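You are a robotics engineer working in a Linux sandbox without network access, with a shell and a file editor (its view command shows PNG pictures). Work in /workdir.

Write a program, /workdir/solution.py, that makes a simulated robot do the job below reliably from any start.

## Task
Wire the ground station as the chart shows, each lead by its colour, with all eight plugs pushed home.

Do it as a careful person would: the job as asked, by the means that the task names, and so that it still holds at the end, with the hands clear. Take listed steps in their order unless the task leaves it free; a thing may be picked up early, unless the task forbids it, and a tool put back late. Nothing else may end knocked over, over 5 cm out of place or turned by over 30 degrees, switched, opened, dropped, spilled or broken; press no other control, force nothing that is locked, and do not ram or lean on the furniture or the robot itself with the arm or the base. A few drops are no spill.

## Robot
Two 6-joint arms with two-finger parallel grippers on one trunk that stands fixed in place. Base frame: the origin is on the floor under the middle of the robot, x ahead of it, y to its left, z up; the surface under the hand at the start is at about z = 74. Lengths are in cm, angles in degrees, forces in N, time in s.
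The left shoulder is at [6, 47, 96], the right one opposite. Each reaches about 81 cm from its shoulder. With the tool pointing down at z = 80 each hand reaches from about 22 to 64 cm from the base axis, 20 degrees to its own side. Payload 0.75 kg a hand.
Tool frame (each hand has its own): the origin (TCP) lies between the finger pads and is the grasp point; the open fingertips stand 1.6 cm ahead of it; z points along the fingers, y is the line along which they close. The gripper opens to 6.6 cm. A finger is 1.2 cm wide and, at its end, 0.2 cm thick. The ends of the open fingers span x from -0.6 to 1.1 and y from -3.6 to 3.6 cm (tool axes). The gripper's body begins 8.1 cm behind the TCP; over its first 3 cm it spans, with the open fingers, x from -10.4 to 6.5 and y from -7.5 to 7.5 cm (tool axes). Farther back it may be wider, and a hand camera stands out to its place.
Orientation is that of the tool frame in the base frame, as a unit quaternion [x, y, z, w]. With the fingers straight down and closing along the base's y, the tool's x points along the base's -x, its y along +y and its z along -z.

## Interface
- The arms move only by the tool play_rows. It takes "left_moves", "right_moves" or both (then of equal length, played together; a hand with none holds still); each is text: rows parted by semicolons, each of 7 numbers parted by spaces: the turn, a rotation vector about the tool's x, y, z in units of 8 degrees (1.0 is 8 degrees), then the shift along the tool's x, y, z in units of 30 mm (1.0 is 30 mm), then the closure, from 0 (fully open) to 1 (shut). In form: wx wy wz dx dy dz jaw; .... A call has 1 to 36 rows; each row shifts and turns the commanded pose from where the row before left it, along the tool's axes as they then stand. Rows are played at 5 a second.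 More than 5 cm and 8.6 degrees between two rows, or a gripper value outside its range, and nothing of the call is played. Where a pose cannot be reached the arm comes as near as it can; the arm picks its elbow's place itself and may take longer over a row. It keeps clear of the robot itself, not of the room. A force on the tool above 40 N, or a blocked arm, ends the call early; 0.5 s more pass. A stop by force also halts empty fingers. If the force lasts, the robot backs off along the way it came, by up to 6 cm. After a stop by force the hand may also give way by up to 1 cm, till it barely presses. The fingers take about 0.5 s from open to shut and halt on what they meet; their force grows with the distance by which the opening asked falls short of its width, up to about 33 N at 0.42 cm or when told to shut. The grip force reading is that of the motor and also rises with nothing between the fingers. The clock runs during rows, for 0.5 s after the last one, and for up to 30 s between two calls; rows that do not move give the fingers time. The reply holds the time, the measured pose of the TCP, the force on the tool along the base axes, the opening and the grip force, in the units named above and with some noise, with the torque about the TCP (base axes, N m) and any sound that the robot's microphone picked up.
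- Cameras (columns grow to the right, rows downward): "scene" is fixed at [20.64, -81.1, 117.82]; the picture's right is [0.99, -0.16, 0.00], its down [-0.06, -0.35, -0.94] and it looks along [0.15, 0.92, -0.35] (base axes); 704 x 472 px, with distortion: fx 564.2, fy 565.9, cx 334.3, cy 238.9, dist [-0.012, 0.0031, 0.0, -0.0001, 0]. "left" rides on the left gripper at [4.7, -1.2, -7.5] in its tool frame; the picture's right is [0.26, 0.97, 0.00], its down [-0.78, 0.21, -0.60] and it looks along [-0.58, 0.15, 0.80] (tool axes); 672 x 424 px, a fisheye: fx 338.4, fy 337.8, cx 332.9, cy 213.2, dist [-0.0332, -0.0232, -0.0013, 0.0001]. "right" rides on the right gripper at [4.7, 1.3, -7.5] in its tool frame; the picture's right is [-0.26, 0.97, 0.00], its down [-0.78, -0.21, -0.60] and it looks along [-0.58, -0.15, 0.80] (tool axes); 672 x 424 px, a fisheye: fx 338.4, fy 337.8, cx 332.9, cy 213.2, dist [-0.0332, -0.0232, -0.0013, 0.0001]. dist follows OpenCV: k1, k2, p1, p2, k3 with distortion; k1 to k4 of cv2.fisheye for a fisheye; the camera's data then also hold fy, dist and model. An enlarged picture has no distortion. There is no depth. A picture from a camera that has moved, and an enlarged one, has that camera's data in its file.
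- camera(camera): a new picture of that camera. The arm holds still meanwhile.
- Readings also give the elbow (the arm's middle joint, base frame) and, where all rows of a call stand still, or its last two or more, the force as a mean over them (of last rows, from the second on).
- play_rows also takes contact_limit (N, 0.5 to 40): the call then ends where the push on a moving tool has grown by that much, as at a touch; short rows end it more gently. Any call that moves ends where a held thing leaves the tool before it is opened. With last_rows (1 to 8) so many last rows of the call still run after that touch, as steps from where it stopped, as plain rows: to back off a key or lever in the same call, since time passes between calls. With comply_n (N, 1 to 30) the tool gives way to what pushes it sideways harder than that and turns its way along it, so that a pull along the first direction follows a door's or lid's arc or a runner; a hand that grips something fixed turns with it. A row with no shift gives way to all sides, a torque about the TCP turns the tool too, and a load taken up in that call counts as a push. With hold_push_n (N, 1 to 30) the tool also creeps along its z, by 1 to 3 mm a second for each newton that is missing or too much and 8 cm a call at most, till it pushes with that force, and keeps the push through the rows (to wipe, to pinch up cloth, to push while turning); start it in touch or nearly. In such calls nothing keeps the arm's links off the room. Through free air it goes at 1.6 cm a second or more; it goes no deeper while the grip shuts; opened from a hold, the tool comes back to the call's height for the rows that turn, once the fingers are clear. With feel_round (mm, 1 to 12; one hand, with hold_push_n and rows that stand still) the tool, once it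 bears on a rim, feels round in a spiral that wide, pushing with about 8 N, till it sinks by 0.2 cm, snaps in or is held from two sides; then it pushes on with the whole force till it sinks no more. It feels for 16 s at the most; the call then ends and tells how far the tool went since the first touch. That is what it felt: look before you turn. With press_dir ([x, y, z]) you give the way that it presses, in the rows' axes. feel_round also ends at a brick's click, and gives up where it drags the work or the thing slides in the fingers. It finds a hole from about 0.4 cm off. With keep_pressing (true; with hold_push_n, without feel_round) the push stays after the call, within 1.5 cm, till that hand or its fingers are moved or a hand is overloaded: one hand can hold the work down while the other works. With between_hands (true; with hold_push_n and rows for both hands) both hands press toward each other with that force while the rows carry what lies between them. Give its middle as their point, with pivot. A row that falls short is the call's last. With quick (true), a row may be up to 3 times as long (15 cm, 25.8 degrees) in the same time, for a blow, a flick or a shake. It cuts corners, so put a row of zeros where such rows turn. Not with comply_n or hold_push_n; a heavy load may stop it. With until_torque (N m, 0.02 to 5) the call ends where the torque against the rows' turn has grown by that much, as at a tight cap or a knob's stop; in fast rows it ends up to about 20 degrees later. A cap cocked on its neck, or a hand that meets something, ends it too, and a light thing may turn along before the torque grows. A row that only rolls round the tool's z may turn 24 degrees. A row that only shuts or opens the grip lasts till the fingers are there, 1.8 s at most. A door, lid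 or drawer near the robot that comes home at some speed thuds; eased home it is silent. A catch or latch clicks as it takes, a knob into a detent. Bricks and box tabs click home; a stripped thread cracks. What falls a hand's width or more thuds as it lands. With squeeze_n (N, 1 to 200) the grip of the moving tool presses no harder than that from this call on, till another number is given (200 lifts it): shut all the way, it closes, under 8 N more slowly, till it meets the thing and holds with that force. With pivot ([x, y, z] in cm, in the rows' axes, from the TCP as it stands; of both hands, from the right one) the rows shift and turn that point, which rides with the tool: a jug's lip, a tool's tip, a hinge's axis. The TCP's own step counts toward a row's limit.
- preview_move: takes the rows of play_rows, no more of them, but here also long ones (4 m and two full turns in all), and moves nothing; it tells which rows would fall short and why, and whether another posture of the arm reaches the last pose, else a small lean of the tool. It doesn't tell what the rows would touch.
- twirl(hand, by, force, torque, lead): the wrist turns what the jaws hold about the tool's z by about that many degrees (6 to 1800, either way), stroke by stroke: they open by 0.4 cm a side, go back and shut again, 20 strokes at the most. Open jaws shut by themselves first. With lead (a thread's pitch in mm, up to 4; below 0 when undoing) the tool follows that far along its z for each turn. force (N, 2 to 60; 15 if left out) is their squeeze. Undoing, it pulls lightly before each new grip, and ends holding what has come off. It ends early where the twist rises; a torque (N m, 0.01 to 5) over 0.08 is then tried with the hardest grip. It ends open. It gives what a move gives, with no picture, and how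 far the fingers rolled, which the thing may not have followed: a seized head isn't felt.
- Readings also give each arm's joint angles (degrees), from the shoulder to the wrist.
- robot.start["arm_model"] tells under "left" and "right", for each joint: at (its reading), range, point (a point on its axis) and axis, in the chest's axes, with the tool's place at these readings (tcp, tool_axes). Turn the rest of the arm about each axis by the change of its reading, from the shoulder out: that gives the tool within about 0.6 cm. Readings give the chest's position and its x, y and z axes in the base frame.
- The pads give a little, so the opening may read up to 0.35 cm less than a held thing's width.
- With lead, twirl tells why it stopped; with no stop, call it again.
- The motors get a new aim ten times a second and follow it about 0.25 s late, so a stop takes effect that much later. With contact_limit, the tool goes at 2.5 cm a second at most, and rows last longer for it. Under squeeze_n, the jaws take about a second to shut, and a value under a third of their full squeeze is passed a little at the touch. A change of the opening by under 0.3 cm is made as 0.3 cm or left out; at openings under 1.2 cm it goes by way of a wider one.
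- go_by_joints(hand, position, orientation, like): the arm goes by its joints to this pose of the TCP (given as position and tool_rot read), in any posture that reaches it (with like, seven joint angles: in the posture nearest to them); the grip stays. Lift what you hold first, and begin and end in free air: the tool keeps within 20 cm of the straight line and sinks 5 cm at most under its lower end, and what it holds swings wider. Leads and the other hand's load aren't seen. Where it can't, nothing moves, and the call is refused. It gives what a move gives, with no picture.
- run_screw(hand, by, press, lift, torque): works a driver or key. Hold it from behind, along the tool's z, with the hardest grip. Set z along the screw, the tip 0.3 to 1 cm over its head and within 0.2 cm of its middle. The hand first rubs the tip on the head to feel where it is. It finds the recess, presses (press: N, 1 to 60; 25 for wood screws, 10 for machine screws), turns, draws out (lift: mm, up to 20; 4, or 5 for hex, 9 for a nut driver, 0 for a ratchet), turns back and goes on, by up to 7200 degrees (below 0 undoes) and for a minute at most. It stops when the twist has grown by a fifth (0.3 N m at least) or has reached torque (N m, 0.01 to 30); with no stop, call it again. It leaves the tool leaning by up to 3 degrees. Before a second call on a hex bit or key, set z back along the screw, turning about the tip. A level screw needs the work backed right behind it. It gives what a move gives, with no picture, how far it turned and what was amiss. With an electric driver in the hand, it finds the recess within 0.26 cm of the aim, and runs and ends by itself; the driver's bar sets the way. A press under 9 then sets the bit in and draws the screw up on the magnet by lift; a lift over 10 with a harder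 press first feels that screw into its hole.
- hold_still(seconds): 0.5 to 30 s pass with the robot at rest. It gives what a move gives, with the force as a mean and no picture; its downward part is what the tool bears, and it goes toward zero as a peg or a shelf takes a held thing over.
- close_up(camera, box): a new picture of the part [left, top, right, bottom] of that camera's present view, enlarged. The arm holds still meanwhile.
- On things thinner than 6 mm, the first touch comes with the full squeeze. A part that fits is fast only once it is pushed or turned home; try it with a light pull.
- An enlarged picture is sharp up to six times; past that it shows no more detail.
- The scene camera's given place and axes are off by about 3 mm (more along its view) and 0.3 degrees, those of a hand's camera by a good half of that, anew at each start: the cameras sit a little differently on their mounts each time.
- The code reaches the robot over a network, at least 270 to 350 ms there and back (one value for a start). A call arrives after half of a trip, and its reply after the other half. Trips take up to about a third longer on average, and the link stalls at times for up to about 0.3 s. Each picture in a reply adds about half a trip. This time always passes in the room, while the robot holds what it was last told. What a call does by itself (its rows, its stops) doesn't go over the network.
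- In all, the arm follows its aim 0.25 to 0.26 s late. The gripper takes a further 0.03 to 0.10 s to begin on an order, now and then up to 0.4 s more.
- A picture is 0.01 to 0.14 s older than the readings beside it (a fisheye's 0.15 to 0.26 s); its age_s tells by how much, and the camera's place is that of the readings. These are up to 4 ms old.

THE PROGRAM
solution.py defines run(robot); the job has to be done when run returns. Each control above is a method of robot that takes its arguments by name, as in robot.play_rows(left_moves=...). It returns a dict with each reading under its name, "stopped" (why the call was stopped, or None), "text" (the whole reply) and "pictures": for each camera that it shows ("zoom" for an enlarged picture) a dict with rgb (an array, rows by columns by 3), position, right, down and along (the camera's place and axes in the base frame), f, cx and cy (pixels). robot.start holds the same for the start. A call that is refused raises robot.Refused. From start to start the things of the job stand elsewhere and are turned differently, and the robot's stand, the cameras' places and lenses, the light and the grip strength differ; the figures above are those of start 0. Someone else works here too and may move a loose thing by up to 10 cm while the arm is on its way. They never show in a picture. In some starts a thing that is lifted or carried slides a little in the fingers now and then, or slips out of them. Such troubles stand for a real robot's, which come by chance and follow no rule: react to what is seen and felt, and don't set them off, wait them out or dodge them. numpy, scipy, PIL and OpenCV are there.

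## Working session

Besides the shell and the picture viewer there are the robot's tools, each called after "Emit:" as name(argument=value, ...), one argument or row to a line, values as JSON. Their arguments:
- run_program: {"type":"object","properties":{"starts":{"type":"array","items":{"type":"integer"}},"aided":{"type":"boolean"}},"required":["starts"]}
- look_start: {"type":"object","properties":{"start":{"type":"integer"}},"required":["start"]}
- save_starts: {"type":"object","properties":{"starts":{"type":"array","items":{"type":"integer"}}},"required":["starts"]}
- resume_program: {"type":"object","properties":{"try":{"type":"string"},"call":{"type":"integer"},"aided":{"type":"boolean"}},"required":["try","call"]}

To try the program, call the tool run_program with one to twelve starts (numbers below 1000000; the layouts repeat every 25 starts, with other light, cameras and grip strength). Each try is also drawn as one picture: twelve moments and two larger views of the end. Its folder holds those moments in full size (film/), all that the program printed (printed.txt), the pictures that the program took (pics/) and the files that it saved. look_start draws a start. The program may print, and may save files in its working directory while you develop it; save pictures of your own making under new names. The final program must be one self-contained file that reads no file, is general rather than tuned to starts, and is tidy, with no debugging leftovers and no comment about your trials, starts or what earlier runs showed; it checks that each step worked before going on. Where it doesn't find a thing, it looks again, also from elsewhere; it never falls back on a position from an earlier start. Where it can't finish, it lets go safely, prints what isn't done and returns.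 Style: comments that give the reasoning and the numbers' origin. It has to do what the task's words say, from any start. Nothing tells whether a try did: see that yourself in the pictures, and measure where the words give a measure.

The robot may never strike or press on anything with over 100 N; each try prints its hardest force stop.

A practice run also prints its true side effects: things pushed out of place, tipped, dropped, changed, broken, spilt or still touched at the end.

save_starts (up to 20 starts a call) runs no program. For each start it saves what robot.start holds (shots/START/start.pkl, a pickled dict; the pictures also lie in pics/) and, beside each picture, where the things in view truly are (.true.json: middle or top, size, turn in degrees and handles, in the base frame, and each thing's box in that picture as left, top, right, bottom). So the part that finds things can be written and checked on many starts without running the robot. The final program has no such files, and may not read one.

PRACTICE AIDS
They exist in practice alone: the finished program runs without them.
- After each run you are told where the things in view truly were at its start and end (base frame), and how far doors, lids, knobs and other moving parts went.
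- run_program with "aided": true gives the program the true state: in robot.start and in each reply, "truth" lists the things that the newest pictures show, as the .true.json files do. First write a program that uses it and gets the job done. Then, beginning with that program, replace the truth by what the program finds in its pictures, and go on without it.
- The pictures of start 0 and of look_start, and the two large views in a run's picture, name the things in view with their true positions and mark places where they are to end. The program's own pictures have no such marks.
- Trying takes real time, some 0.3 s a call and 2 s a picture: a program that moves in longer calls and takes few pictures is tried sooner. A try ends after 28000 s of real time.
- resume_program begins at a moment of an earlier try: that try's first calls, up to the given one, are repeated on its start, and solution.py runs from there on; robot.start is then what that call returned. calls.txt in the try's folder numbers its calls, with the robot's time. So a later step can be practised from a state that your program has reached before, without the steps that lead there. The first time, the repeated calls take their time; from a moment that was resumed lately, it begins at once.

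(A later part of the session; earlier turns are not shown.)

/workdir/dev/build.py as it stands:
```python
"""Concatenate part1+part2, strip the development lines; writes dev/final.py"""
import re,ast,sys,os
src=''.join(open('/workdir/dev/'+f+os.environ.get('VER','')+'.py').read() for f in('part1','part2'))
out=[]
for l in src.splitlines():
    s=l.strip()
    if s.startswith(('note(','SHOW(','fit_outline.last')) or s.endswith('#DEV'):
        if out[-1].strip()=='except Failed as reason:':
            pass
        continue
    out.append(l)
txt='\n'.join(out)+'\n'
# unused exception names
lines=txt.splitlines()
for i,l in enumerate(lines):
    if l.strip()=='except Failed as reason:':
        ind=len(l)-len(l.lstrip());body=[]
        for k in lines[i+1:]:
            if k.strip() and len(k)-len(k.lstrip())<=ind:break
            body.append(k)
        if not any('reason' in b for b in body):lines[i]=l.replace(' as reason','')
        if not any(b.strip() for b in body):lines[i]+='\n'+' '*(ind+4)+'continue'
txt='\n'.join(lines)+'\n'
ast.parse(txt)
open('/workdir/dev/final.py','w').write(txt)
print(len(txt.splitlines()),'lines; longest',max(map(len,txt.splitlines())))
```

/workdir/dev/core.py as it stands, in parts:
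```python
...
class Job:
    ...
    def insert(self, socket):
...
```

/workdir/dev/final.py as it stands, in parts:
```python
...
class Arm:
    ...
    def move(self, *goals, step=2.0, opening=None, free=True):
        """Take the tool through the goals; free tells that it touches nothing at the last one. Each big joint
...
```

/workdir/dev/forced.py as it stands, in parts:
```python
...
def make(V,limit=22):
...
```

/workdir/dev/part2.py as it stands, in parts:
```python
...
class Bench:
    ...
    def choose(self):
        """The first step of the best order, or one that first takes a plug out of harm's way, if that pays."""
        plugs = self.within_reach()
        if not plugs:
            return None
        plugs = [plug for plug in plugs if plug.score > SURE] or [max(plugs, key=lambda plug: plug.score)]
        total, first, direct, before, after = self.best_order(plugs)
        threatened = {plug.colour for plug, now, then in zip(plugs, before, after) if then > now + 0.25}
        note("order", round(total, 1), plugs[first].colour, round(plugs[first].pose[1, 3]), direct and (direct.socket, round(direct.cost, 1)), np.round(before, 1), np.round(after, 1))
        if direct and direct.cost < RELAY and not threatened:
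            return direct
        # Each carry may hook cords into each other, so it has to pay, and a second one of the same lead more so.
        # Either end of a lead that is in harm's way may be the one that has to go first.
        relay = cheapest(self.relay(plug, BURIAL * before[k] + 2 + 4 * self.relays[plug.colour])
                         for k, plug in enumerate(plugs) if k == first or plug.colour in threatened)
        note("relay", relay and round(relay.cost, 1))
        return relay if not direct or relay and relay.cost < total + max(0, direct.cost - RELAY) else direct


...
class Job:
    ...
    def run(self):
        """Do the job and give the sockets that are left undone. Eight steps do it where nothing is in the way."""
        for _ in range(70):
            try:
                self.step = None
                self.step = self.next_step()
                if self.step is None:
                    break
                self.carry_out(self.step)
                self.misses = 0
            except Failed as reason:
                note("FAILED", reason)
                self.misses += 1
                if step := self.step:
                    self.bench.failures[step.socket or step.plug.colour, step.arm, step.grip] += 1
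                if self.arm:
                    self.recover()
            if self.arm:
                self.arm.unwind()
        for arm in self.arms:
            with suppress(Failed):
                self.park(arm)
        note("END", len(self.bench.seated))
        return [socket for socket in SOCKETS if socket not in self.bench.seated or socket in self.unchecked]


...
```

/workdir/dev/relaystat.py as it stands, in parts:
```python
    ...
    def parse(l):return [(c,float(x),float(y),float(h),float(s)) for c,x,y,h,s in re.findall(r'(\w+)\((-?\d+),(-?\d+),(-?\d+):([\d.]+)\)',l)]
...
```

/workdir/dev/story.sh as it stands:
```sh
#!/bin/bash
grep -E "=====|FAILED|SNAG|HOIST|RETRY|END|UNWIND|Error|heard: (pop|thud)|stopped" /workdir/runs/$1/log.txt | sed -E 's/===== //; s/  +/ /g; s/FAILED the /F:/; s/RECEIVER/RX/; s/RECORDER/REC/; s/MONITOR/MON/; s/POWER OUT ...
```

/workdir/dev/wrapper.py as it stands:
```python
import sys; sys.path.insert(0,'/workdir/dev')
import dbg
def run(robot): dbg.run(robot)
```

```bash
cd /workdir; cat dev/forced.py; sed -n 1,80p dev/dbg.py; sed -n '/^class TableMap/,/^class Arm/p' dev/part1.py
```

```text
"""Experiment: forced openings, then the planner; gives up after so many steps."""
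import os,numpy as np
def variant(n):
    os.makedirs('/tmp/forced',exist_ok=True)
    for k in range(999):
        try:os.mkdir(f'/tmp/forced/{k}');return k%n
        except FileExistsError:pass
def make(V,limit=22):
  def entry(m,robot):
    v=variant(len(V));todo=list(V[v]);m.note('===== VARIANT',v);choose=m.Bench.choose;count=[0];co=m.Job.carry_out
    def choose2(b):
        if not todo:return choose(b)
        c,y,to=todo[0];plug=min((p for p in b.loose if p.colour==c),key=lambda p:abs(p.pose[1,3]-y))
        if isinstance(to,str):return b.direct_steps(plug).get(to) or choose(b)
        spot=m.lying(*to,0)
        cost,_,arm,grip=min((b.grip_cost(a,plug.pose,g)+b.grip_cost(a,spot,g),k,a,g) for k,(a,g) in enumerate(m.product(b.arms,m.GRIPS[:4])))
        return m.Step(cost,plug,arm,grip,spot=spot)
    class Enough(Exception):pass
    def co2(job,step):
        count[0]+=1
        if count[0]>limit:raise Enough
        co(job,step)
        if todo:todo.pop(0)
    m.Bench.choose,m.Job.carry_out=choose2,co2
    try:m.run(robot)
    except Enough:m.note('END gave up')
  return entry
"""Development wrapper: logs views and fits of core."""
import sys,os,pickle,builtins,traceback
import numpy as np,cv2
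np.set_printoptions(precision=2,suppress=True,linewidth=250)
def load():
    src=''.join(open('/workdir/dev/'+f+os.environ.get('VER','')+'.py').read() for f in('part1','part2'))
    open('/workdir/dev/core.py','w').write(src) if os.access('/workdir/dev/core.py',os.W_OK) else None
    import types
    m=types.ModuleType('core');m.CALLS=[0];m.note=lambda *a:None
    import linecache;linecache.cache['core']=(len(src),None,src.splitlines(True),'core')
    exec(compile(src,'core','exec'),m.__dict__);return m
def overlay(v,lasts):
    im=np.clip(v.rgb[...,::-1],0,255).astype(np.uint8).copy()
    for f,m,c,px,*_ in lasts:
        for b,g in zip(px,m):cv2.circle(im,tuple((b*16).astype(int)),16,(0,255,0) if g else (255,0,255),-1,cv2.LINE_AA,4)
    return np.ascontiguousarray(im[::-1,::-1])
def slim(r):
    r=dict(r)
    if r.get('pictures'):
        r['pictures']={k:{**p,'rgb':cv2.imencode('.png',p['rgb'],[cv2.IMWRITE_PNG_COMPRESSION,1])[1]} for k,p in r['pictures'].items()}
    return r
def fat(r):
    for p in (r.get('pictures') or {}).values():p['rgb']=cv2.imdecode(p['rgb'],1)
    return r
class Spy:
    def __init__(s,robot,m,replay):
        s.r=robot;s.m=m;s.Refused=robot.Refused;s.t=0;s.pic=None;s.truth=None;s.upto=0;s.tape=open('tape.pkl','wb')
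        if replay:
            s.old=open('/workdir/runs/'+replay[0]+'/tape.pkl','rb');s.upto=replay[1];s.start=fat(pickle.load(s.old))
        else:s.start=robot.start
        pickle.dump(slim(s.start),s.tape);m.LIVE=lambda:m.CALLS[0]>=s.upto
    def __getattr__(s,n):
        def g(**k):
            if s.m.CALLS[0]<s.upto:
                r=fat(pickle.load(s.old));assert r['call'][0]==n,(r['call'],n)
            else:r=getattr(s.r,n)(**k)
            pickle.dump({**slim(r),'call':(n,k)},s.tape);s.tape.flush()
            s.m.CALLS[0]+=1;s.t=r.get('t',s.t)
            if r.get('pictures'):s.pic=list(r['pictures'].values())[0];s.truth=r.get('truth')
            extra=[l for l in r.get('text','').splitlines() if not l.startswith(('left','right','chest','t:','stops so far'))] if n in('play_rows','go_by_joints') else []
            if extra:s.m.note('TEXT',' | '.join(extra)[:300])
            return r
        return g
def run(robot,entry=None,keep=True,replay=None):
    m=load();log=[];spy=Spy(robot,m,replay);out=open('log.txt','w');os.makedirs('ov',exist_ok=True);os.makedirs('raw',exist_ok=True)
    def note(*a):
        if m.LIVE():print(f'[{m.CALLS[0]}]',*a,file=out,flush=True)
    m.note=note
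    look=m.Arm.look;fo=m.fit_outline
    def look2(arm,*a,**k):
        v=look(arm,*a,**k);v.n=m.CALLS[0];v.lasts=[]
        cv2.imwrite(f'ov/{v.n:03d}.jpg',overlay(v,[]))
        if keep:
            p=dict(spy.pic);p['rgb']=cv2.imencode('.jpg',p['rgb'],[1,97,cv2.IMWRITE_JPEG_SAMPLING_FACTOR,cv2.IMWRITE_JPEG_SAMPLING_FACTOR_444])[1]
            v.rec=dict(pic=p,blockers=list(v.blockers),camera=arm.camera,pose=arm.pose,read=arm.read,base=arm.base,side=arm.side,joints=arm.joints,mount=arm.mount,opening=arm.opening,truth=spy.truth,fits=[])
            pickle.dump(v.rec,open(f'raw/{v.n:03d}.pkl','wb'))
        return v
    lasts={}
    def show(view,last):
        if isinstance(last,m.Fit):last=lasts[id(last)]
        if hasattr(view,'n'):
            view.lasts.append(last);cv2.imwrite(f'ov/{view.n:03d}.jpg',overlay(view,view.lasts))
    m.SHOW=show
    def fo2(view,prior,outline,spread,reaches,*a,**k):
        fo2.last=(np.zeros((0,2)),[],[],[],[],np.zeros(6))
        r=fo(view,prior,outline,spread,reaches,*a,**k)
        caller=sys._getframe(1).f_code.co_name
        lasts[id(r)]=fo2.last
        if caller in('fit_station','find_socket') and hasattr(view,'rec'):
            view.rec['fits'].append(dict(prior=prior,pose=r.pose,shares=r.shares,doubt=spread,step=r.step,reaches=reaches,caller=caller));pickle.dump(view.rec,open(f'raw/{view.n:03d}.pkl','wb'))
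        return r
    fs=m.fit_station
    def fs2(view,*a):
        r=fs(view,*a);show(view,r);return r
    m.fit_station=fs2
    fp=m.fit_plug
    def fp2(view,colour,prior,doubt,*a,**k):
        both=fp(view,colour,prior,doubt,*a,**k);r=both[0]
        if hasattr(view,'rec'):
            view.rec['fits'].append(dict(prior=prior,pose=r.pose,shares=r.shares,doubt=doubt,step=r.step,colour=colour,caller='plug '+sys._getframe(1).f_code.co_name));pickle.dump(view.rec,open(f'raw/{view.n:03d}.pkl','wb'))
class TableMap:
    """A picture laid flat onto the plane through the axes of lying plugs."""
    # The table before the station, as far as the hands reach, in cells of 1 mm.
    LOW, HIGH, CELL = np.array([-30.0, -44.0]), np.array([4.0, 44.0]), 0.1
    # In cells: half the size of a plug's stencil, and how far it is slid about.
    HALF, PLAY = 45, 10

    def __init__(self, view, camera):
        self.eye = camera[:3, 3]
        xs, ys = (np.arange(low, high, self.CELL) for low, high in zip(self.LOW, self.HIGH))
        points = grid(xs, ys, [BODY_WIDE]).reshape(len(xs), len(ys), 3)
        local = place(inverse(camera), points)
        self.rgb = view.sample(view.pixels(local))
        self.likes = {colour: likeness(self.rgb, colour).astype(np.float32) for colour in WIRING}
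        # The board's shaded front would pass for a black cord, and at a flat angle a cord would pass for a plug.
        self.seen = view.shows(local) & ~on_board(points, 0.6) & (np.linalg.norm(local, axis=-1) < 2.2 * self.eye[2])

    def cells(self, points):
        """Row and column at which the map has these points."""
        stretch = (self.eye[2] - BODY_WIDE) / (self.eye[2] - points[..., 2:])
        return (self.eye[:2] + (points[..., :2] - self.eye[:2]) * stretch - self.LOW) / self.CELL

    def stencil(self, colour, pose, middle):
        """Weights that sum to 1 over the plug and to -0.5 over each of three zones round it, which must lack its
        colour: beside the body, ahead of it and beside the boot. The last two tell a plug from a line of tape."""
        zones = {"beside": grid([-1.3, 1.3], [-1.3, 1.3], [-0.7, 0.7]),
                 "ahead": grid([1.3, 2.6], [-0.7, 0.7], [-0.7, 0.7]),
                 "behind": grid([-3.5, -1.3], [-0.8, 0.8], [-0.3, 0.3])}
        masks = {}
        for name, cloud in {**{name: cloud[::5] for name, cloud in plug_parts(colour).items()}, **zones}.items():
            masks[name] = np.zeros((2 * self.HALF + 1,) * 2, np.uint8)
            hull = cv2.convexHull((self.cells(place(pose, cloud)) - middle + self.HALF)[:, ::-1].astype(np.float32))
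            cv2.fillConvexPoly(masks[name], np.round(hull * 16).astype(np.int32), 1, shift=4)
        plug = masks["body"] | masks["boot"] | masks["cord"]
        # Boot and cord count double, since they tell which way the plug points.
        inside = cv2.erode(plug, None) * (2.0 - masks["body"])
        bare = cv2.dilate(plug | masks["pin"], None) == 0
        outside = [bare & (masks[name] > 0) for name in zones]
        return (inside / inside.sum() - sum(0.5 * zone / max(zone.sum(), 1) for zone in outside)).astype(np.float32)

    def match(self, colour, patch, middle, yaw):
        """The score and pose of the best plug with this heading in a patch of likeness round the cell middle."""
        pose = lying(*(self.LOW + middle * self.CELL), yaw)
        scores = cv2.matchTemplate(patch, self.stencil(colour, pose, middle), cv2.TM_CCORR)
        pose = shifted(pose, *(np.array(np.unravel_index(scores.argmax(), scores.shape)) - self.PLAY) * self.CELL)
        # The stiff cord needs room behind the boot.
        return 0.0 if on_board(place(pose, [-3.5, 0, 0]), 0.3) else float(scores.max()), pose

    def uncovered(self, colour):
        """The likeness to a colour, with gaps of up to 9 mm bridged where another lead's cord lies across."""
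        like = self.likes[colour]
        others = np.max([self.likes[other] for other in WIRING if other != colour], 0)
        hidden = cv2.dilate(cv2.morphologyEx(others * (1 - like), cv2.MORPH_OPEN, None), None, iterations=2)
        bridged = cv2.morphologyEx(like, cv2.MORPH_CLOSE, cv2.getStructuringElement(cv2.MORPH_ELLIPSE, (11, 11)))
        return like + hidden * (bridged - like)

    def plugs(self, colour):
        """The plugs of a colour as (score, pose), best first; a score of 1 is a perfect match."""
        like = self.uncovered(colour)
        # Only patches wider than a cord are tried. A faint slope leaves one peak on each level ridge.
        radius = cv2.distanceTransform(((like > 0.4) & self.seen).astype(np.uint8), cv2.DIST_L2, 5) * self.CELL
        radius = cv2.GaussianBlur(radius, (0, 0), 2) + np.linspace(0, 0.01, radius.size).reshape(radius.shape)
        peaks = np.argwhere((radius == maximum_filter(radius, 21)) & (radius > CORD + 0.15) & (radius < BODY_LONG))
        border = self.HALF + self.PLAY
        like = np.pad(np.where(self.seen, like, np.float32(0.3)), border, constant_values=0.3)
        finds = []
        for peak in peaks:
            patch = like[peak[0]:, peak[1]:][:2 * border + 1, :2 * border + 1]

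            def best_of(yaws):
                return max((self.match(colour, patch, peak, yaw) for yaw in yaws), key=lambda find: find[0])

            score, pose = best_of(range(-180, 180, 15))
            if score > 0.4:
                finds.append(best_of(heading(pose) + np.arange(-9, 10, 3)))
        kept = []
        for score, pose in sorted(finds, key=lambda find: -find[0]):
            if all(apart(pose, other) > BODY_LONG for _, other in kept):
                kept.append((score, pose))
        return kept


# ---------------------------------------------------------------- an arm
# spare: reach that is left; room: to the robot's stand; bend: of the wrist; bearing: of the wrist from the shoulder;
# roll: of the hand from that bearing, which the last joint has to provide.
Posture = namedtuple("Posture", "spare room bend bearing roll")


class Failed(Exception):
    """A step did not work; the hand may still hold a plug."""


def rows_between(a, b, closure, step):
    """Rows (units: 8 degrees, 3 cm) for a straight move, each no longer than step and turning at most 3 degrees
    for each cm of it. The longest step in use, 2.8, keeps a row under the limit of 8.6 degrees."""
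    turn, shift = turn_between(a, b), a[:3, :3].T @ (b[:3, 3] - a[:3, 3])
    count = int(np.ceil(max(np.linalg.norm(shift) / step, np.linalg.norm(turn) / (3 * step), 1)))
    return [[*turn / count / 8, *rotation(turn * k / count).T @ shift / count / 3, closure] for k in range(count)]


def turning(axes, points, at):
    """As columns, the twist of the point at for a degree's turn about each axis through its point."""
    return np.hstack([np.radians(np.cross(axes, at - points)), axes]).T


class Arm:
```

```bash
cd /workdir; rm -rf /tmp/forced; cat > solution.py <<'E'
import sys; sys.path.insert(0,'/workdir/dev')
import dbg,forced
V=[[('yellow',-4,(-11,-4.5))],
   [('yellow',-11,'RECORDER AV IN')],
   [('yellow',-11,'RECORDER AV IN'),('yellow',-4,(-9,-4.5))],
   [('black',20,'POWER OUT A'),('black',14,(-15,4.5)),('yellow',-4,(-9,-4.5))],
   [('black',20,'POWER OUT A'),('black',14,(-15,4.5)),('yellow',-11,'RECORDER AV IN')]]
def run(robot): dbg.run(robot,entry=forced.make(V,20))
E
```

```text
(no output)
```

Emit:
run_program(
  starts=[7,57,207,1132,1157],
)

```text
start 7: the program ran to its end; ended at 806 s after 409 calls; force stops 0; side effects: none; picture: runs/041_start7/film.png
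truly, at the start (base frame, cm): power lead middle [36.3, -13.4, 74.4]; power plug middle [45.8, -6.1, 74.7], turned -68.0 degrees; power plug middle [47.6, -11.2, 74.7], turned -61.0 degrees; power lead middle [34.5, 7.5, 74.3]; power plug middle [46.4, 5.1, 74.7], turned -118.0 degrees; power plug middle [42.9, -1.2, 74.7], turned -119.0 degrees; video lead middle [39.0, -19.5, 74.4]; video plug middle [52.0, -19.7, 74.7], turned -102.0 degrees; video plug middle [48.2, -26.2, 74.7], turned -102.0 degrees; video lead middle [31.2, -39.4, 74.3]; video plug middle [39.8, -30.7, 74.7], turned -62.0 degrees; video plug middle [43.2, -37.0, 74.7], turned -62.0 degrees; propeller carton middle [47.0, 26.0, 74.9], turned -6.0 degrees
truly, at the end (base frame, cm): power lead middle [44.8, -5.6, 76.3]; power plug middle [54.3, 1.6, 78.4], turned -90.0 degrees; power plug middle [54.3, -5.8, 78.4], turned -90.0 degrees; power lead middle [44.8, -6.4, 76.6]; power plug middle [54.3, 6.4, 78.4], turned -89.0 degrees; power plug middle [54.3, -18.6, 78.4], turned -89.0 degrees; video lead middle [44.2, -21.3, 76.2]; video plug middle [54.5, -10.6, 78.4], turned -90.0 degrees; video plug middle [54.5, -32.2, 78.4], turned -90.0 degrees; video lead middle [43.2, -30.6, 76.3]; video plug middle [54.5, -24.6, 78.4], turned -90.0 degrees; video plug middle [54.5, -37.0, 78.4], turned -90.0 degrees; brown pizza-style box right front ear middle [37.6, 36.4, 74.1], turned to -0.0 degrees (shut 90.0, open 0.0); brown pizza-style box inner wall middle [32.3, 47.5, 74.1], turned to -0.0 degrees (shut 90.0, open 0.0); brown pizza-style box wall top middle [35.0, 47.5, 74.1], turned to -0.0 degrees (shut 90.0, open 0.0); brown pizza-style box front wall middle [37.8, 47.5, 74.1], turned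 to -0.0 degrees (shut 90.0, open 0.0)
truly, parts that move: brown pizza-style box right front ear turns from 90 (shut) to 0 (open) degrees: -0 at the start, -0 to -0 on the way, -0 at the end; brown pizza-style box inner wall turns from 90 (shut) to 0 (open) degrees: -0 at the start, -0 to -0 on the way, -0 at the end; brown pizza-style box wall top turns from 90 (shut) to 0 (open) degrees: -0 at the start, -0 to -0 on the way, -0 at the end; brown pizza-style box front wall turns from 90 (shut) to 0 (open) degrees: -0 at the start, -0 to -0 on the way, -0 at the end; brown pizza-style box right side turns from 90 (shut) to 0 (open) degrees: 0 at the start, 0 to 0 on the way, 0 at the end; brown pizza-style box right back ear turns from 90 (shut) to 0 (open) degrees: 0 at the start, 0 to 0 on the way, 0 at the end; brown pizza-style box right lid wing turns from 90 (shut) to 0 (open) degrees: 0 at the start, 0 to 0 on the way, 0 at the end

start 57: the program ran to its end; ended at 756 s after 378 calls; force stops 0; side effects: none; picture: runs/041_start57/film.png
truly, at the start (base frame, cm): power lead middle [36.3, -13.4, 74.4]; power plug middle [45.8, -6.1, 74.7], turned -68.0 degrees; power plug middle [47.6, -11.2, 74.7], turned -61.0 degrees; power lead middle [34.5, 7.5, 74.3]; power plug middle [46.4, 5.1, 74.7], turned -118.0 degrees; power plug middle [42.9, -1.2, 74.7], turned -119.0 degrees; video lead middle [39.0, -19.5, 74.4]; video plug middle [52.0, -19.7, 74.7], turned -102.0 degrees; video plug middle [48.2, -26.2, 74.7], turned -102.0 degrees; video lead middle [31.2, -39.4, 74.3]; video plug middle [39.8, -30.7, 74.7], turned -62.0 degrees; video plug middle [43.2, -37.0, 74.7], turned -62.0 degrees; propeller carton middle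 [47.0, 26.0, 74.9], turned -6.0 degrees; brown pizza-style box right front ear middle [37.6, 36.4, 74.1], turned to -0.0 degrees (shut 90.0, open 0.0)
truly, at the end (base frame, cm): power lead middle [44.6, -5.7, 76.7]; power plug middle [54.2, 1.6, 78.4], turned -91.0 degrees; power plug middle [54.3, -5.8, 78.4], turned -89.0 degrees; power lead middle [44.8, -6.3, 76.6]; power plug middle [54.3, 6.4, 78.4], turned -89.0 degrees; power plug middle [54.2, -18.6, 78.5], turned -90.0 degrees; video lead middle [50.0, -22.6, 76.8]; video plug middle [54.5, -32.2, 78.4], turned -90.0 degrees; video plug middle [54.5, -10.6, 78.4], turned -91.0 degrees; video lead middle [43.2, -30.6, 76.3]; video plug middle [54.5, -24.6, 78.4], turned -90.0 degrees; video plug middle [54.5, -37.0, 78.4], turned -90.0 degrees; brown pizza-style box right side middle [46.8, 36.4, 74.1], turned to 0.0 degrees (shut 90.0, open 0.0); propeller carton middle [47.0, 26.0, 74.9], turned -6.0 degrees; brown pizza-style box middle [46.8, 47.5, 74.1], turned -90.0 degrees; brown pizza-style box left front ear middle [37.6, 58.6, 74.1], turned to -0.0 degrees (shut 90.0, open 0.0)
truly, parts that move: brown pizza-style box right front ear turns from 90 (shut) to 0 (open) degrees: -0 at the start, -0 to -0 on the way, -0 at the end; brown pizza-style box inner wall turns from 90 (shut) to 0 (open) degrees: -0 at the start, -0 to -0 on the way, -0 at the end; brown pizza-style box wall top turns from 90 (shut) to 0 (open) degrees: -0 at the start, -0 to -0 on the way, -0 at the end; brown pizza-style box front wall turns from 90 (shut) to 0 (open) degrees: -0 at the start, -0 to -0 on the way, -0 at the end; brown pizza-style box right side turns from 90 (shut) to 0 (open) degrees: 0 at the start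, 0 to 0 on the way, 0 at the end; brown pizza-style box right back ear turns from 90 (shut) to 0 (open) degrees: 0 at the start, 0 to 0 on the way, 0 at the end; brown pizza-style box right lid wing turns from 90 (shut) to 0 (open) degrees: 0 at the start, 0 to 0 on the way, 0 at the end; brown pizza-style box left front ear turns from 90 (shut) to 0 (open) degrees: -0 at the start, -0 to -0 on the way, -0 at the end

start 207: the program ran to its end; ended at 918 s after 484 calls; force stops 0; side effects: none; picture: runs/041_start207/film.png
truly, at the start (base frame, cm): power lead middle [36.3, -13.4, 74.4]; power plug middle [45.8, -6.1, 74.7], turned -68.0 degrees; power plug middle [47.6, -11.2, 74.7], turned -61.0 degrees; power lead middle [34.5, 7.5, 74.3]; power plug middle [46.4, 5.1, 74.7], turned -118.0 degrees; power plug middle [42.9, -1.2, 74.7], turned -119.0 degrees; video lead middle [39.0, -19.5, 74.4]; video plug middle [52.0, -19.7, 74.7], turned -102.0 degrees; video plug middle [48.2, -26.2, 74.7], turned -102.0 degrees; video lead middle [31.2, -39.4, 74.3]; video plug middle [39.8, -30.7, 74.7], turned -62.0 degrees; video plug middle [43.2, -37.0, 74.7], turned -62.0 degrees; propeller carton middle [47.0, 26.0, 74.9], turned -6.0 degrees; brown pizza-style box right front ear middle [37.6, 36.4, 74.1], turned to -0.0 degrees (shut 90.0, open 0.0); brown pizza-style box right side middle [46.8, 36.4, 74.1], turned to 0.0 degrees (shut 90.0, open 0.0)
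truly, at the end (base frame, cm): power lead middle [43.5, -3.5, 76.3]; power plug middle [54.3, 1.6, 78.4], turned -89.0 degrees; power plug middle [54.3, -5.8, 78.4], turned -90.0 degrees; power lead middle [44.8, -6.0, 76.5]; power plug middle [54.3, 6.4, 78.4], turned -90.0 degrees; power plug middle [54.3, -18.6, 78.4], turned -90.0 degrees; video lead middle [44.1, -21.7, 77.4]; video plug middle [54.5, -32.2, 78.4], turned 66.0 degrees; video plug middle [54.5, -10.6, 78.4], turned 90.0 degrees; video lead middle [43.2, -30.6, 76.2]; video plug middle [54.5, -24.6, 78.4], turned -90.0 degrees; video plug middle [54.5, -37.0, 78.4], turned -90.0 degrees; brown pizza-style box right front ear middle [37.6, 36.4, 74.1], turned to -0.0 degrees (shut 90.0, open 0.0); brown pizza-style box inner wall middle [32.3, 47.5, 74.1], turned to -0.0 degrees (shut 90.0, open 0.0); brown pizza-style box wall top middle [35.0, 47.5, 74.1], turned to -0.0 degrees (shut 90.0, open 0.0); brown pizza-style box front wall middle [37.8, 47.5, 74.1], turned to -0.0 degrees (shut 90.0, open 0.0)
truly, parts that move: brown pizza-style box right front ear turns from 90 (shut) to 0 (open) degrees: -0 at the start, -0 to -0 on the way, -0 at the end; brown pizza-style box right side turns from 90 (shut) to 0 (open) degrees: 0 at the start, 0 to 0 on the way, 0 at the end; brown pizza-style box inner wall turns from 90 (shut) to 0 (open) degrees: -0 at the start, -0 to -0 on the way, -0 at the end; brown pizza-style box wall top turns from 90 (shut) to 0 (open) degrees: -0 at the start, -0 to -0 on the way, -0 at the end; brown pizza-style box front wall turns from 90 (shut) to 0 (open) degrees: -0 at the start, -0 to -0 on the way, -0 at the end; brown pizza-style box right back ear turns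 from 90 (shut) to 0 (open) degrees: 0 at the start, 0 to 0 on the way, 0 at the end; brown pizza-style box right lid wing turns from 90 (shut) to 0 (open) degrees: 0 at the start, 0 to 0 on the way, 0 at the end

start 1132: the program ran to its end; ended at 1020 s after 500 calls; force stops 0; side effects: none; picture: runs/041_start1132/film.png
truly, at the start (base frame, cm): power lead middle [36.3, -13.4, 74.4]; power plug middle [45.8, -6.1, 74.7], turned -68.0 degrees; power plug middle [47.6, -11.2, 74.7], turned -61.0 degrees; power lead middle [34.5, 7.5, 74.3]; power plug middle [46.4, 5.1, 74.7], turned -118.0 degrees; power plug middle [42.9, -1.2, 74.7], turned -119.0 degrees; video lead middle [39.0, -19.5, 74.4]; video plug middle [52.0, -19.7, 74.7], turned -102.0 degrees; video plug middle [48.2, -26.2, 74.7], turned -102.0 degrees; video lead middle [31.2, -39.4, 74.3]; video plug middle [39.8, -30.7, 74.7], turned -62.0 degrees; video plug middle [43.2, -37.0, 74.7], turned -62.0 degrees; propeller carton middle [47.0, 26.0, 74.9], turned -6.0 degrees
truly, at the end (base frame, cm): power lead middle [43.2, -1.6, 76.2]; power plug middle [54.3, 1.6, 78.4], turned -90.0 degrees; power plug middle [54.3, -5.8, 78.4], turned -90.0 degrees; power lead middle [45.1, -5.9, 76.3]; power plug middle [54.3, 6.4, 78.4], turned -90.0 degrees; power plug middle [54.3, -18.6, 78.4], turned -90.0 degrees; video lead middle [50.5, -18.5, 81.0]; video plug middle [54.4, -10.6, 78.4], turned -91.0 degrees; video plug middle [54.4, -32.2, 78.4], turned -91.0 degrees; video lead middle [43.2, -30.9, 76.3]; video plug middle [54.5, -24.6, 78.4], turned -90.0 degrees; video plug middle [54.5, -37.0, 78.4], turned -90.0 degrees; brown pizza-style box right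 front ear middle [37.6, 36.4, 74.1], turned to -0.0 degrees (shut 90.0, open 0.0); brown pizza-style box inner wall middle [32.3, 47.5, 74.1], turned to -0.0 degrees (shut 90.0, open 0.0); brown pizza-style box wall top middle [35.0, 47.5, 74.1], turned to -0.0 degrees (shut 90.0, open 0.0); brown pizza-style box front wall middle [37.8, 47.5, 74.1], turned to -0.0 degrees (shut 90.0, open 0.0)
truly, parts that move: brown pizza-style box right front ear turns from 90 (shut) to 0 (open) degrees: -0 at the start, -0 to -0 on the way, -0 at the end; brown pizza-style box inner wall turns from 90 (shut) to 0 (open) degrees: -0 at the start, -0 to -0 on the way, -0 at the end; brown pizza-style box wall top turns from 90 (shut) to 0 (open) degrees: -0 at the start, -0 to -0 on the way, -0 at the end; brown pizza-style box front wall turns from 90 (shut) to 0 (open) degrees: -0 at the start, -0 to -0 on the way, -0 at the end; brown pizza-style box right side turns from 90 (shut) to 0 (open) degrees: 0 at the start, 0 to 0 on the way, 0 at the end; brown pizza-style box right back ear turns from 90 (shut) to 0 (open) degrees: 0 at the start, 0 to 0 on the way, 0 at the end; brown pizza-style box right lid wing turns from 90 (shut) to 0 (open) degrees: 0 at the start, 0 to 0 on the way, 0 at the end

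start 1157: the program ran to its end; ended at 834 s after 415 calls; force stops 0; side effects: none; picture: runs/041_start1157/film.png
truly, at the start (base frame, cm): power lead middle [36.3, -13.4, 74.4]; power plug middle [45.8, -6.1, 74.7], turned -68.0 degrees; power plug middle [47.6, -11.2, 74.7], turned -61.0 degrees; power lead middle [34.5, 7.5, 74.3]; power plug middle [46.4, 5.1, 74.7], turned -118.0 degrees; power plug middle [42.9, -1.2, 74.7], turned -119.0 degrees; video lead middle [39.0, -19.5, 74.4]; video plug middle [52.0, -19.7, 74.7], turned -102.0 degrees; video plug middle [48.2, -26.2, 74.7], turned -102.0 degrees; video lead middle [31.2, -39.4, 74.3]; video plug middle [39.8, -30.7, 74.7], turned -62.0 degrees; video plug middle [43.2, -37.0, 74.7], turned -62.0 degrees; propeller carton middle [47.0, 26.0, 74.9], turned -6.0 degrees; brown pizza-style box right front ear middle [37.6, 36.4, 74.1], turned to -0.0 degrees (shut 90.0, open 0.0); brown pizza-style box right side middle [46.8, 36.4, 74.1], turned to 0.0 degrees (shut 90.0, open 0.0)
truly, at the end (base frame, cm): power lead middle [44.6, -6.2, 76.4]; power plug middle [54.3, 1.6, 78.4], turned -88.0 degrees; power plug middle [54.2, -5.8, 78.4], turned -89.0 degrees; power lead middle [44.7, -5.9, 76.6]; power plug middle [54.3, 6.4, 78.4], turned -89.0 degrees; power plug middle [54.2, -18.6, 78.4], turned -91.0 degrees; video lead middle [44.4, -20.7, 76.1]; video plug middle [54.5, -10.6, 78.4], turned -90.0 degrees; video plug middle [54.5, -32.2, 78.4], turned -90.0 degrees; video lead middle [43.2, -30.9, 76.3]; video plug middle [54.5, -24.6, 78.4], turned -90.0 degrees; video plug middle [54.5, -37.0, 78.4], turned -90.0 degrees; brown pizza-style box right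 front ear middle [37.6, 36.4, 74.1], turned to -0.0 degrees (shut 90.0, open 0.0); brown pizza-style box front wall middle [37.8, 47.5, 74.1], turned to -0.0 degrees (shut 90.0, open 0.0); brown pizza-style box right side middle [46.8, 36.4, 74.1], turned to 0.0 degrees (shut 90.0, open 0.0); propeller carton middle [47.0, 26.0, 74.9], turned -6.0 degrees
truly, parts that move: brown pizza-style box right front ear turns from 90 (shut) to 0 (open) degrees: -0 at the start, -0 to -0 on the way, -0 at the end; brown pizza-style box right side turns from 90 (shut) to 0 (open) degrees: 0 at the start, 0 to 0 on the way, 0 at the end; brown pizza-style box inner wall turns from 90 (shut) to 0 (open) degrees: -0 at the start, -0 to -0 on the way, -0 at the end; brown pizza-style box wall top turns from 90 (shut) to 0 (open) degrees: -0 at the start, -0 to -0 on the way, -0 at the end; brown pizza-style box front wall turns from 90 (shut) to 0 (open) degrees: -0 at the start, -0 to -0 on the way, -0 at the end; brown pizza-style box right back ear turns from 90 (shut) to 0 (open) degrees: 0 at the start, 0 to 0 on the way, 0 at the end; brown pizza-style box right lid wing turns from 90 (shut) to 0 (open) degrees: 0 at the start, 0 to 0 on the way, 0 at the end
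```

```bash
cd /workdir; cp dev/wrapper.py solution.py; for s in 7 57 207 1132 1157; do echo "== $s"; bash dev/story.sh 041_start$s | sed -E 's/\[[0-9]+\] //g'; done
```

```text
== 7
VARIANT 2;yellow [ -7.7 -10.8] R25 REC AV IN;yellow [-3.2 -4.2] R25 [-9. -4.5];black [-9.2 20.3] L25 P A;black [-12.6 14.1] R25 [-19. 6.];red [-10. 9.] R25 P B;red [-7.2 4. ] R25 RX DC IN;yellow [-9.7 -0.8] R25 RX AV OUT;F:moved;white [-12.5 -21.9] R15 REC AV OUT;white [-15.7 -15. ] R15 MON AV IN;yellow [-4.5 9.7] R15 RX AV OUT;F:moved;red RX DC IN R25 [-9. 12.];pop;yellow [-11.9 10.3] R25 RX AV OUT;F:plug sits badly in the fingers;yellow [-12. 10.2] R15 RX AV OUT;SNAG P B 0.98 0.39;F:drag;red [-5.5 3.1] R25 RX DC IN;yellow [-10.7 4. ] R25 RX AV OUT;black [-19.5 5.3] R25 MON DC IN;END 8;
== 57
VARIANT 1;yellow [ -7.6 -10.8] R25 REC AV IN;black [-9. 20.2] L25 P A;black [-12.6 14.1] R25 [-19. 6.];red [-9.9 9.1] R25 P B;red [-7.5 3.7] R25 RX DC IN;yellow [-3.1 -4.1] R35 RX AV OUT;F:moved;yellow REC AV IN R25 [-7. -4.5];pop;HOIST [ -8. -18. 41.];yellow [-15.9 -7.8] R25 RX AV OUT;black [-17.8 6. ] R25 MON DC IN;white [-15.9 -15.5] R15 MON AV IN;yellow [-18.2 -22.5] R15 REC AV IN;white [-12.2 -25. ] R15 REC AV OUT;F:moved;white [-11.6 -26.1] R25 REC AV OUT;END 8;
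== 207
VARIANT 3;black [-9.2 20.3] L25 P A;black [-12.6 14.1] R25 [-15. 4.5];yellow [-3.9 -4.3] R25 [-9. -4.5];red [-9.8 9. ] R25 P B;red [-7.8 3.8] R25 RX DC IN;yellow [ -7.7 -10.5] R25 RX AV OUT;white [-15.8 -15.5] R15 MON AV IN;white [-11.4 -21.5] R25 REC AV OUT;yellow RX AV OUT R25 [-9. -4.5];pop;yellow [-8.3 -4.4] R25 REC AV IN;yellow REC AV IN R25 [-19. 1.5];pop;HOIST [-16. -8. 41.];thud;yellow [-22.6 -4.4] R15 REC AV IN;black [-12.9 2.5] R25 [-7. -3.];SNAG RX DC IN 0.71 0.54;F:drag;black [-6.4 -0.3] R25 MON DC IN;yellow [-24. 4.4] R15 RX AV OUT;red RX DC IN R25 RECEIVER DC IN;pop;END 8;
== 1132
VARIANT 0;yellow [-3.8 -4.3] R25 [-11. -4.5];black [-9.2 20.2] L25 P A;black [-12.4 14. ] R25 [-19. 6.];red [-9.9 9.1] R35 P B;red [-7.6 3.8] R25 RX DC IN;yellow [-8.6 -9.8] R25 RX AV OUT;white [-12.5 -21.8] R15 REC AV OUT;white [-15.7 -15. ] R15 MON AV IN;red RX DC IN R25 [-7. -3.];pop;red [-8.6 -2.9] R25 [-7. 12.];yellow [-4.3 9.6] R35 [-7. -1.5];F:fingers have no room;yellow RX AV OUT R25 [-9. -4.5];pop;yellow [-4.3 9.3] R25 RX AV OUT;yellow [-8.2 -4.2] R25 REC AV IN;red [-3.8 11.3] R35 RX DC IN;F:moved;red P B R35 [-21. 0.];pop;HOIST [ -8. -16. 41.];red [-19.4 0.4] R35 P B;red [-13.4 -3. ] R25 RX DC IN;black [-11.9 0.7] R25 MON DC IN;F:moved;black [-11.7 1.2] R15 MON DC IN;END 8;
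== 1157
VARIANT 4;black [-9.1 20.2] L25 P A;black [-12.5 14. ] R25 [-15. 4.5];yellow [ -7.5 -10.7] R25 REC AV IN;black [-14. 4.2] R25 [-19. 3.];red [-9.9 9. ] R25 P B;red [-7.3 3.8] R25 RX DC IN;yellow [-3.1 -4.1] R35 RX AV OUT;F:moved;black [-16.9 4.5] R25 MON DC IN;yellow REC AV IN R25 [ -7. -10.5];pop;HOIST [-12. 2. 41.];white [-16.1 -15.3] R15 [-21. -12.];yellow [ -7.1 -10.6] R25 REC AV IN;yellow [-3.8 4.5] R25 RX AV OUT;white [-12.4 -21.3] R15 REC AV OUT;white [-19.6 -11.4] R15 MON AV IN;END 8;
```

```bash
cd /workdir; sed -i 's/for _ in range(70):/for _ in range(120):/' dev/part2.py; python - <<'E'
p='/workdir/dev/part2.py';s=open(p).read()
old='''        """Do the job and give the sockets that are left undone. Eight steps do it where nothing is in the way."""
'''
new='''        """Do the job and give the sockets that are left undone. Eight steps do it where nothing is in the way;
        leads that are hooked into each other may take several times as many."""
'''
assert old in s;s=s.replace(old,new)
old='''        # Each carry may hook cords into each other, so it has to pay, and a second one of the same lead more so.
        # Either end of a lead that is in harm's way may be the one that has to go first.
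'''
new='''        # Either end of a threatened lead may be the one to move. Each carry may hook cords into each other, so it
        # has to pay, and a second one of the same lead more so.
'''
assert old in s;s=s.replace(old,new)
open(p,'w').write(s)
E
python dev/build.py; cp dev/final.py dev/final_v15.py; cp dev/part1.py dev/part1_v15.py; cp dev/part2.py dev/part2_v15.py; cp dev/final.py solution.py
grep -nEi "trial|layout|start [0-9]|earlier run|debug|note\(|SHOW|open\(|pickle|truth|#DEV|todo|print\(|sleep" solution.py; sed -n 1,60p solution.py
python - <<'E'
import ast,re
src=open('/workdir/solution.py').read();t=ast.parse(src)
names=[n.name for n in ast.walk(t) if isinstance(n,(ast.FunctionDef,ast.ClassDef))]
names+=[a.asname or a.name for n in ast.walk(t) if isinstance(n,(ast.Import,ast.ImportFrom)) for a in n.names]
names+=[x.id for n in t.body if isinstance(n,ast.Assign) for tg in n.targets for x in ast.walk(tg) if isinstance(x,ast.Name)]
print('unused:',[n for n in set(names) if len(re.findall(r'\b'+n+r'\b',src))<2])
E
```

```text
1789 lines; longest 120
5:before each push one enlarged picture shows the held plug and its socket together.
26:# What the chart behind the station shows.
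191:        # last whole picture tells that from the table itself, and stands in where no table shows.
220:    def shows(self, points, margin=0.015):
290:    seen = view.shows(points, margin)
336:        def misfit(trial):
337:            return ((view.pixels(place(nudged(prior, trial, pivot), points)) - found) * normal).sum(1) / noise
372:        # The receiver's black ring hardly shows on its black case.
379:    """The edges that show in a whole picture: the board against the table, the boxes' feet and the rings."""
419:            total = total + np.where(view.shows(seen), view.sample(view.pixels(seen), maps[colour]), 0.3).mean(1)
540:        self.seen = view.shows(local) & ~on_board(points, 0.6) & (np.linalg.norm(local, axis=-1) < 2.2 * self.eye[2])
661:        # Where along the tool's y the camera has the middle between the pads; a held plug shows it.
991:    return view.shows(local).all(1) & (np.linalg.norm(local[:, 0], axis=1) < min(44, 2 * camera[2, 3]))
1252:        # Poses from which a hand overlooks the table and the station, each with the places that it shows.
1311:        poses.sort(key=lambda pose: -arm.lens.shows(place(inverse(pose @ arm.mount), sockets), 0.1).sum())
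1318:        """Put the arm's readings right by what shows of a socket, past a plug at this pose, in an enlarged view.
1344:            # One that this view doesn't show is still where it was, unless a better one has turned up.
1391:            zone = zone[view.shows(zone)]
1404:                # The plug's own cord doesn't show against it, only where it goes on ahead.
1422:        from there and the plug's pose as it shows in that."""
1786:        print(f"Nothing was wired: {reason}.")
1789:        print(f"Not done: the {COLOUR_OF[socket]} plug is not home in {socket}.")
"""Wire the ground station: four leads, eight plugs, each pushed home in the socket that the chart gives it.

A socket leaves a pin about 1 mm of play, while the arms' readings are off by millimetres and some degrees. So all
aiming is by sight. A model of the station is fitted to the hand cameras' pictures to put the readings right, and
before each push one enlarged picture shows the held plug and its socket together.

The work is a loop: find the loose plugs, choose the step that buries none of them under a cord, carry it out and
check it. After a step that fails the hand is cleared, and the loop goes on from what is then seen. At the end every
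plug is looked at from close by.

Lengths are in cm, angles in degrees, forces in N. A pose is a 4 x 4 matrix; a twist is a shift and a rotation vector.
Unless told otherwise both are in the station's frame: its origin is on the table under the middle of the sockets'
face, x runs into the sockets, y to the left and z up. A doubt is the covariance of a twist.
"""
from collections import Counter, namedtuple
from contextlib import suppress
from functools import cache
from itertools import combinations, product, starmap

import cv2
import numpy as np
from scipy.ndimage import gaussian_filter1d, maximum_filter
from scipy.spatial.transform import Rotation

# ---------------------------------------------------------------- the things
# What the chart behind the station shows.
WIRING = {"black": ("POWER OUT A", "MONITOR DC IN"), "red": ("POWER OUT B", "RECEIVER DC IN"),
          "yellow": ("RECEIVER AV OUT", "RECORDER AV IN"), "white": ("MONITOR AV IN", "RECORDER AV OUT")}
COLOUR_OF = {socket: colour for colour, sockets in WIRING.items() for socket in sockets}
MATE = {socket: mate for sockets in WIRING.values() for socket, mate in (sockets, sockets[::-1])}

# The table's height in the base frame and the gripper's full opening, from the robot's description.
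TABLE_Z, OPEN = 74.0, 6.6

# The station is four boxes on one board, with all sockets in one face. Its sizes are triangulated from pictures:
# each socket's y, their common height, the radius of the ring printed round each, and the extent of board and boxes.
SOCKETS = {"POWER OUT A": 21.7, "POWER OUT B": 16.87, "RECEIVER DC IN": 9.5, "RECEIVER AV OUT": 4.63,
           "MONITOR DC IN": -3.38, "MONITOR AV IN": -9.36, "RECORDER AV IN": -16.93, "RECORDER AV OUT": -21.7}
SOCKET_Z, RING = 4.41, 0.895
BOARD_X, BOARD_Y, BOARD_Z = (-0.4, 9.2), (-26.15, 26.85), 1.0
Box = namedtuple("Box", "colour right left top")
BOXES = [Box("blue", 14.04, 24.38, 8.0), Box("dark", 1.94, 12.18, 7.4),
         Box("dark", -12.65, 0.08, 7.5), Box("red", -24.2, -14.3, 7.4)]
BOX_DEPTH = 8.0

# A plug, as measured in enlarged pictures: a square body (half its length, half its width, its edges' radius), a boot
# (its length and both radii) and a round pin. Then the cord's radius and length.
BODY_LONG, BODY_WIDE, BODY_ROUND = 1.3, 0.7, 0.22
BOOT, BOOT_WIDE, BOOT_NARROW = 1.01, 0.465, 0.30
Pin = namedtuple("Pin", "length radius")
PINS = {"black": Pin(1.0, 0.275), "red": Pin(1.0, 0.275), "yellow": Pin(1.4, 0.16), "white": Pin(1.4, 0.16)}
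CORD, CORD_LENGTH = 0.21, 38.0

# The corners of a shut finger in the tool's frame, from its outline in the hand's camera; the first two are its tip.
FINGER = np.array([[0.95, 0, 1.65], [-0.2, 0, 1.65], [-3.4, 1.0, -4.7], [-1.8, 0.9, -6.9], [-5.1, 6.0, -7.1],
                   [2.2, 3.8, -4.7], [2.5, 3.0, -5.0], [-3.6, 1.6, -3.4], [0.6, 2.8, -9.0]])


# ---------------------------------------------------------------- geometry
def frame(turn=np.eye(3), shift=(0, 0, 0)):
unused: []
```

```bash
cd /workdir; sed -n 312,352p solution.py; grep -n "trial" dev/part1.py
```

```text
    found = px + normal * ((steps[best] + between) * stride)[:, None]
    # Grain alone gives slopes of about one grey level a sample.
    return edge.points[seen], found, normal, scale, ramp(peak, 1.5, 5.0)


def fit_outline(view, prior, outline, doubt, reaches, pivot=np.zeros(3), start=None, margin=0.015):
    """Move a model (pose: model to camera) till its outline lies on the picture's edges, looking ever less far.
    outline(pose) gives named edges; doubt is that of the twist about the pivot by which the prior is off. The
    fit's shares tell for each edge how many of its points found their match, and how many are in view."""
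    step = np.zeros(6) if start is None else np.array(start, float)
    stiffness = np.linalg.inv(doubt)
    for reach in reaches:
        pose = nudged(prior, step, pivot)
        edges = outline(pose)
        finds = {name: find for name, edge in edges.items() if (find := find_edge(view, pose, edge, reach, margin))}
        if not finds:
            return Fit(prior, np.zeros(6), doubt, {})
        points, found, normal, scale, clear = (np.concatenate(part) for part in zip(*finds.values()))
        counts = {name: len(find[0]) for name, find in finds.items()}
        names = np.repeat(list(counts), list(counts.values()))
        # The points of one edge err together, so all of them count as four measurements at most.
        weight = clear * [4 * edges[name].weight / max(counts[name], 20) for name in names]
        noise = np.maximum(reach * scale / 5, 0.6)

        def misfit(trial):
            return ((view.pixels(place(nudged(prior, trial, pivot), points)) - found) * normal).sum(1) / noise

        # Gauss-Newton steps that listen ever less to points far off, such as those caught on a cord or on lettering.
        for softness in (4.0, 2.0, 1.0, 1.0):
            miss = misfit(step)
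            jacobian = np.stack([(misfit(step + 0.01 * axis) - miss) / 0.01 for axis in np.eye(6)], 1)
            trust = (weight / (1 + (miss / softness) ** 2) ** 2)[:, None] * jacobian
            step = step - np.linalg.solve(trust.T @ jacobian + stiffness, trust.T @ miss + stiffness @ step)
    good = (np.abs(misfit(step)) < 2) & (clear > 0.3)
    shares = {name: (int(good[names == name].sum()), count) for name, count in counts.items()}
    return Fit(nudged(prior, step, pivot), step, np.linalg.inv(trust.T @ jacobian + stiffness), shares)


def matched(fit, *prefixes):
    """How many points of the edges whose names begin so were matched, and which share of those in view that is."""
    counts = [count for name, count in fit.shares.items() if name.startswith(prefixes or "")]
336:        def misfit(trial):
337:            return ((view.pixels(place(nudged(prior, trial, pivot), points)) - found) * normal).sum(1) / noise
```

```bash
cd /workdir; sed -i 's/def misfit(trial):/def misfit(twist):/; s/nudged(prior, trial, pivot)/nudged(prior, twist, pivot)/' dev/part1.py; python dev/build.py; cp dev/final.py dev/final_v15.py; cp dev/part1.py dev/part1_v15.py; cp dev/final.py solution.py; python -c "import solution; print(solution.run)"; rm -rf __pycache__; md5sum solution.py; cat dev/lastzoom.py
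```

```text
1789 lines; longest 120
<function run at 0x7f244f6b6200>
0d0e20fee46d43e8686aa124664cbd42  solution.py
import sys, glob, cv2, numpy as np
rows=[]
for run in sys.argv[1:]:
    fs=sorted(glob.glob(f'/workdir/runs/{run}/pics/*zoom*.png'), key=lambda f:int(f.split('/')[-1].split('_')[0]))[-8:]
    ims=[cv2.resize(cv2.imread(f),(220,220),interpolation=cv2.INTER_AREA) for f in fs]
    rows.append(np.hstack(ims))
cv2.imwrite('/workdir/pics/a.png',np.vstack(rows))
```

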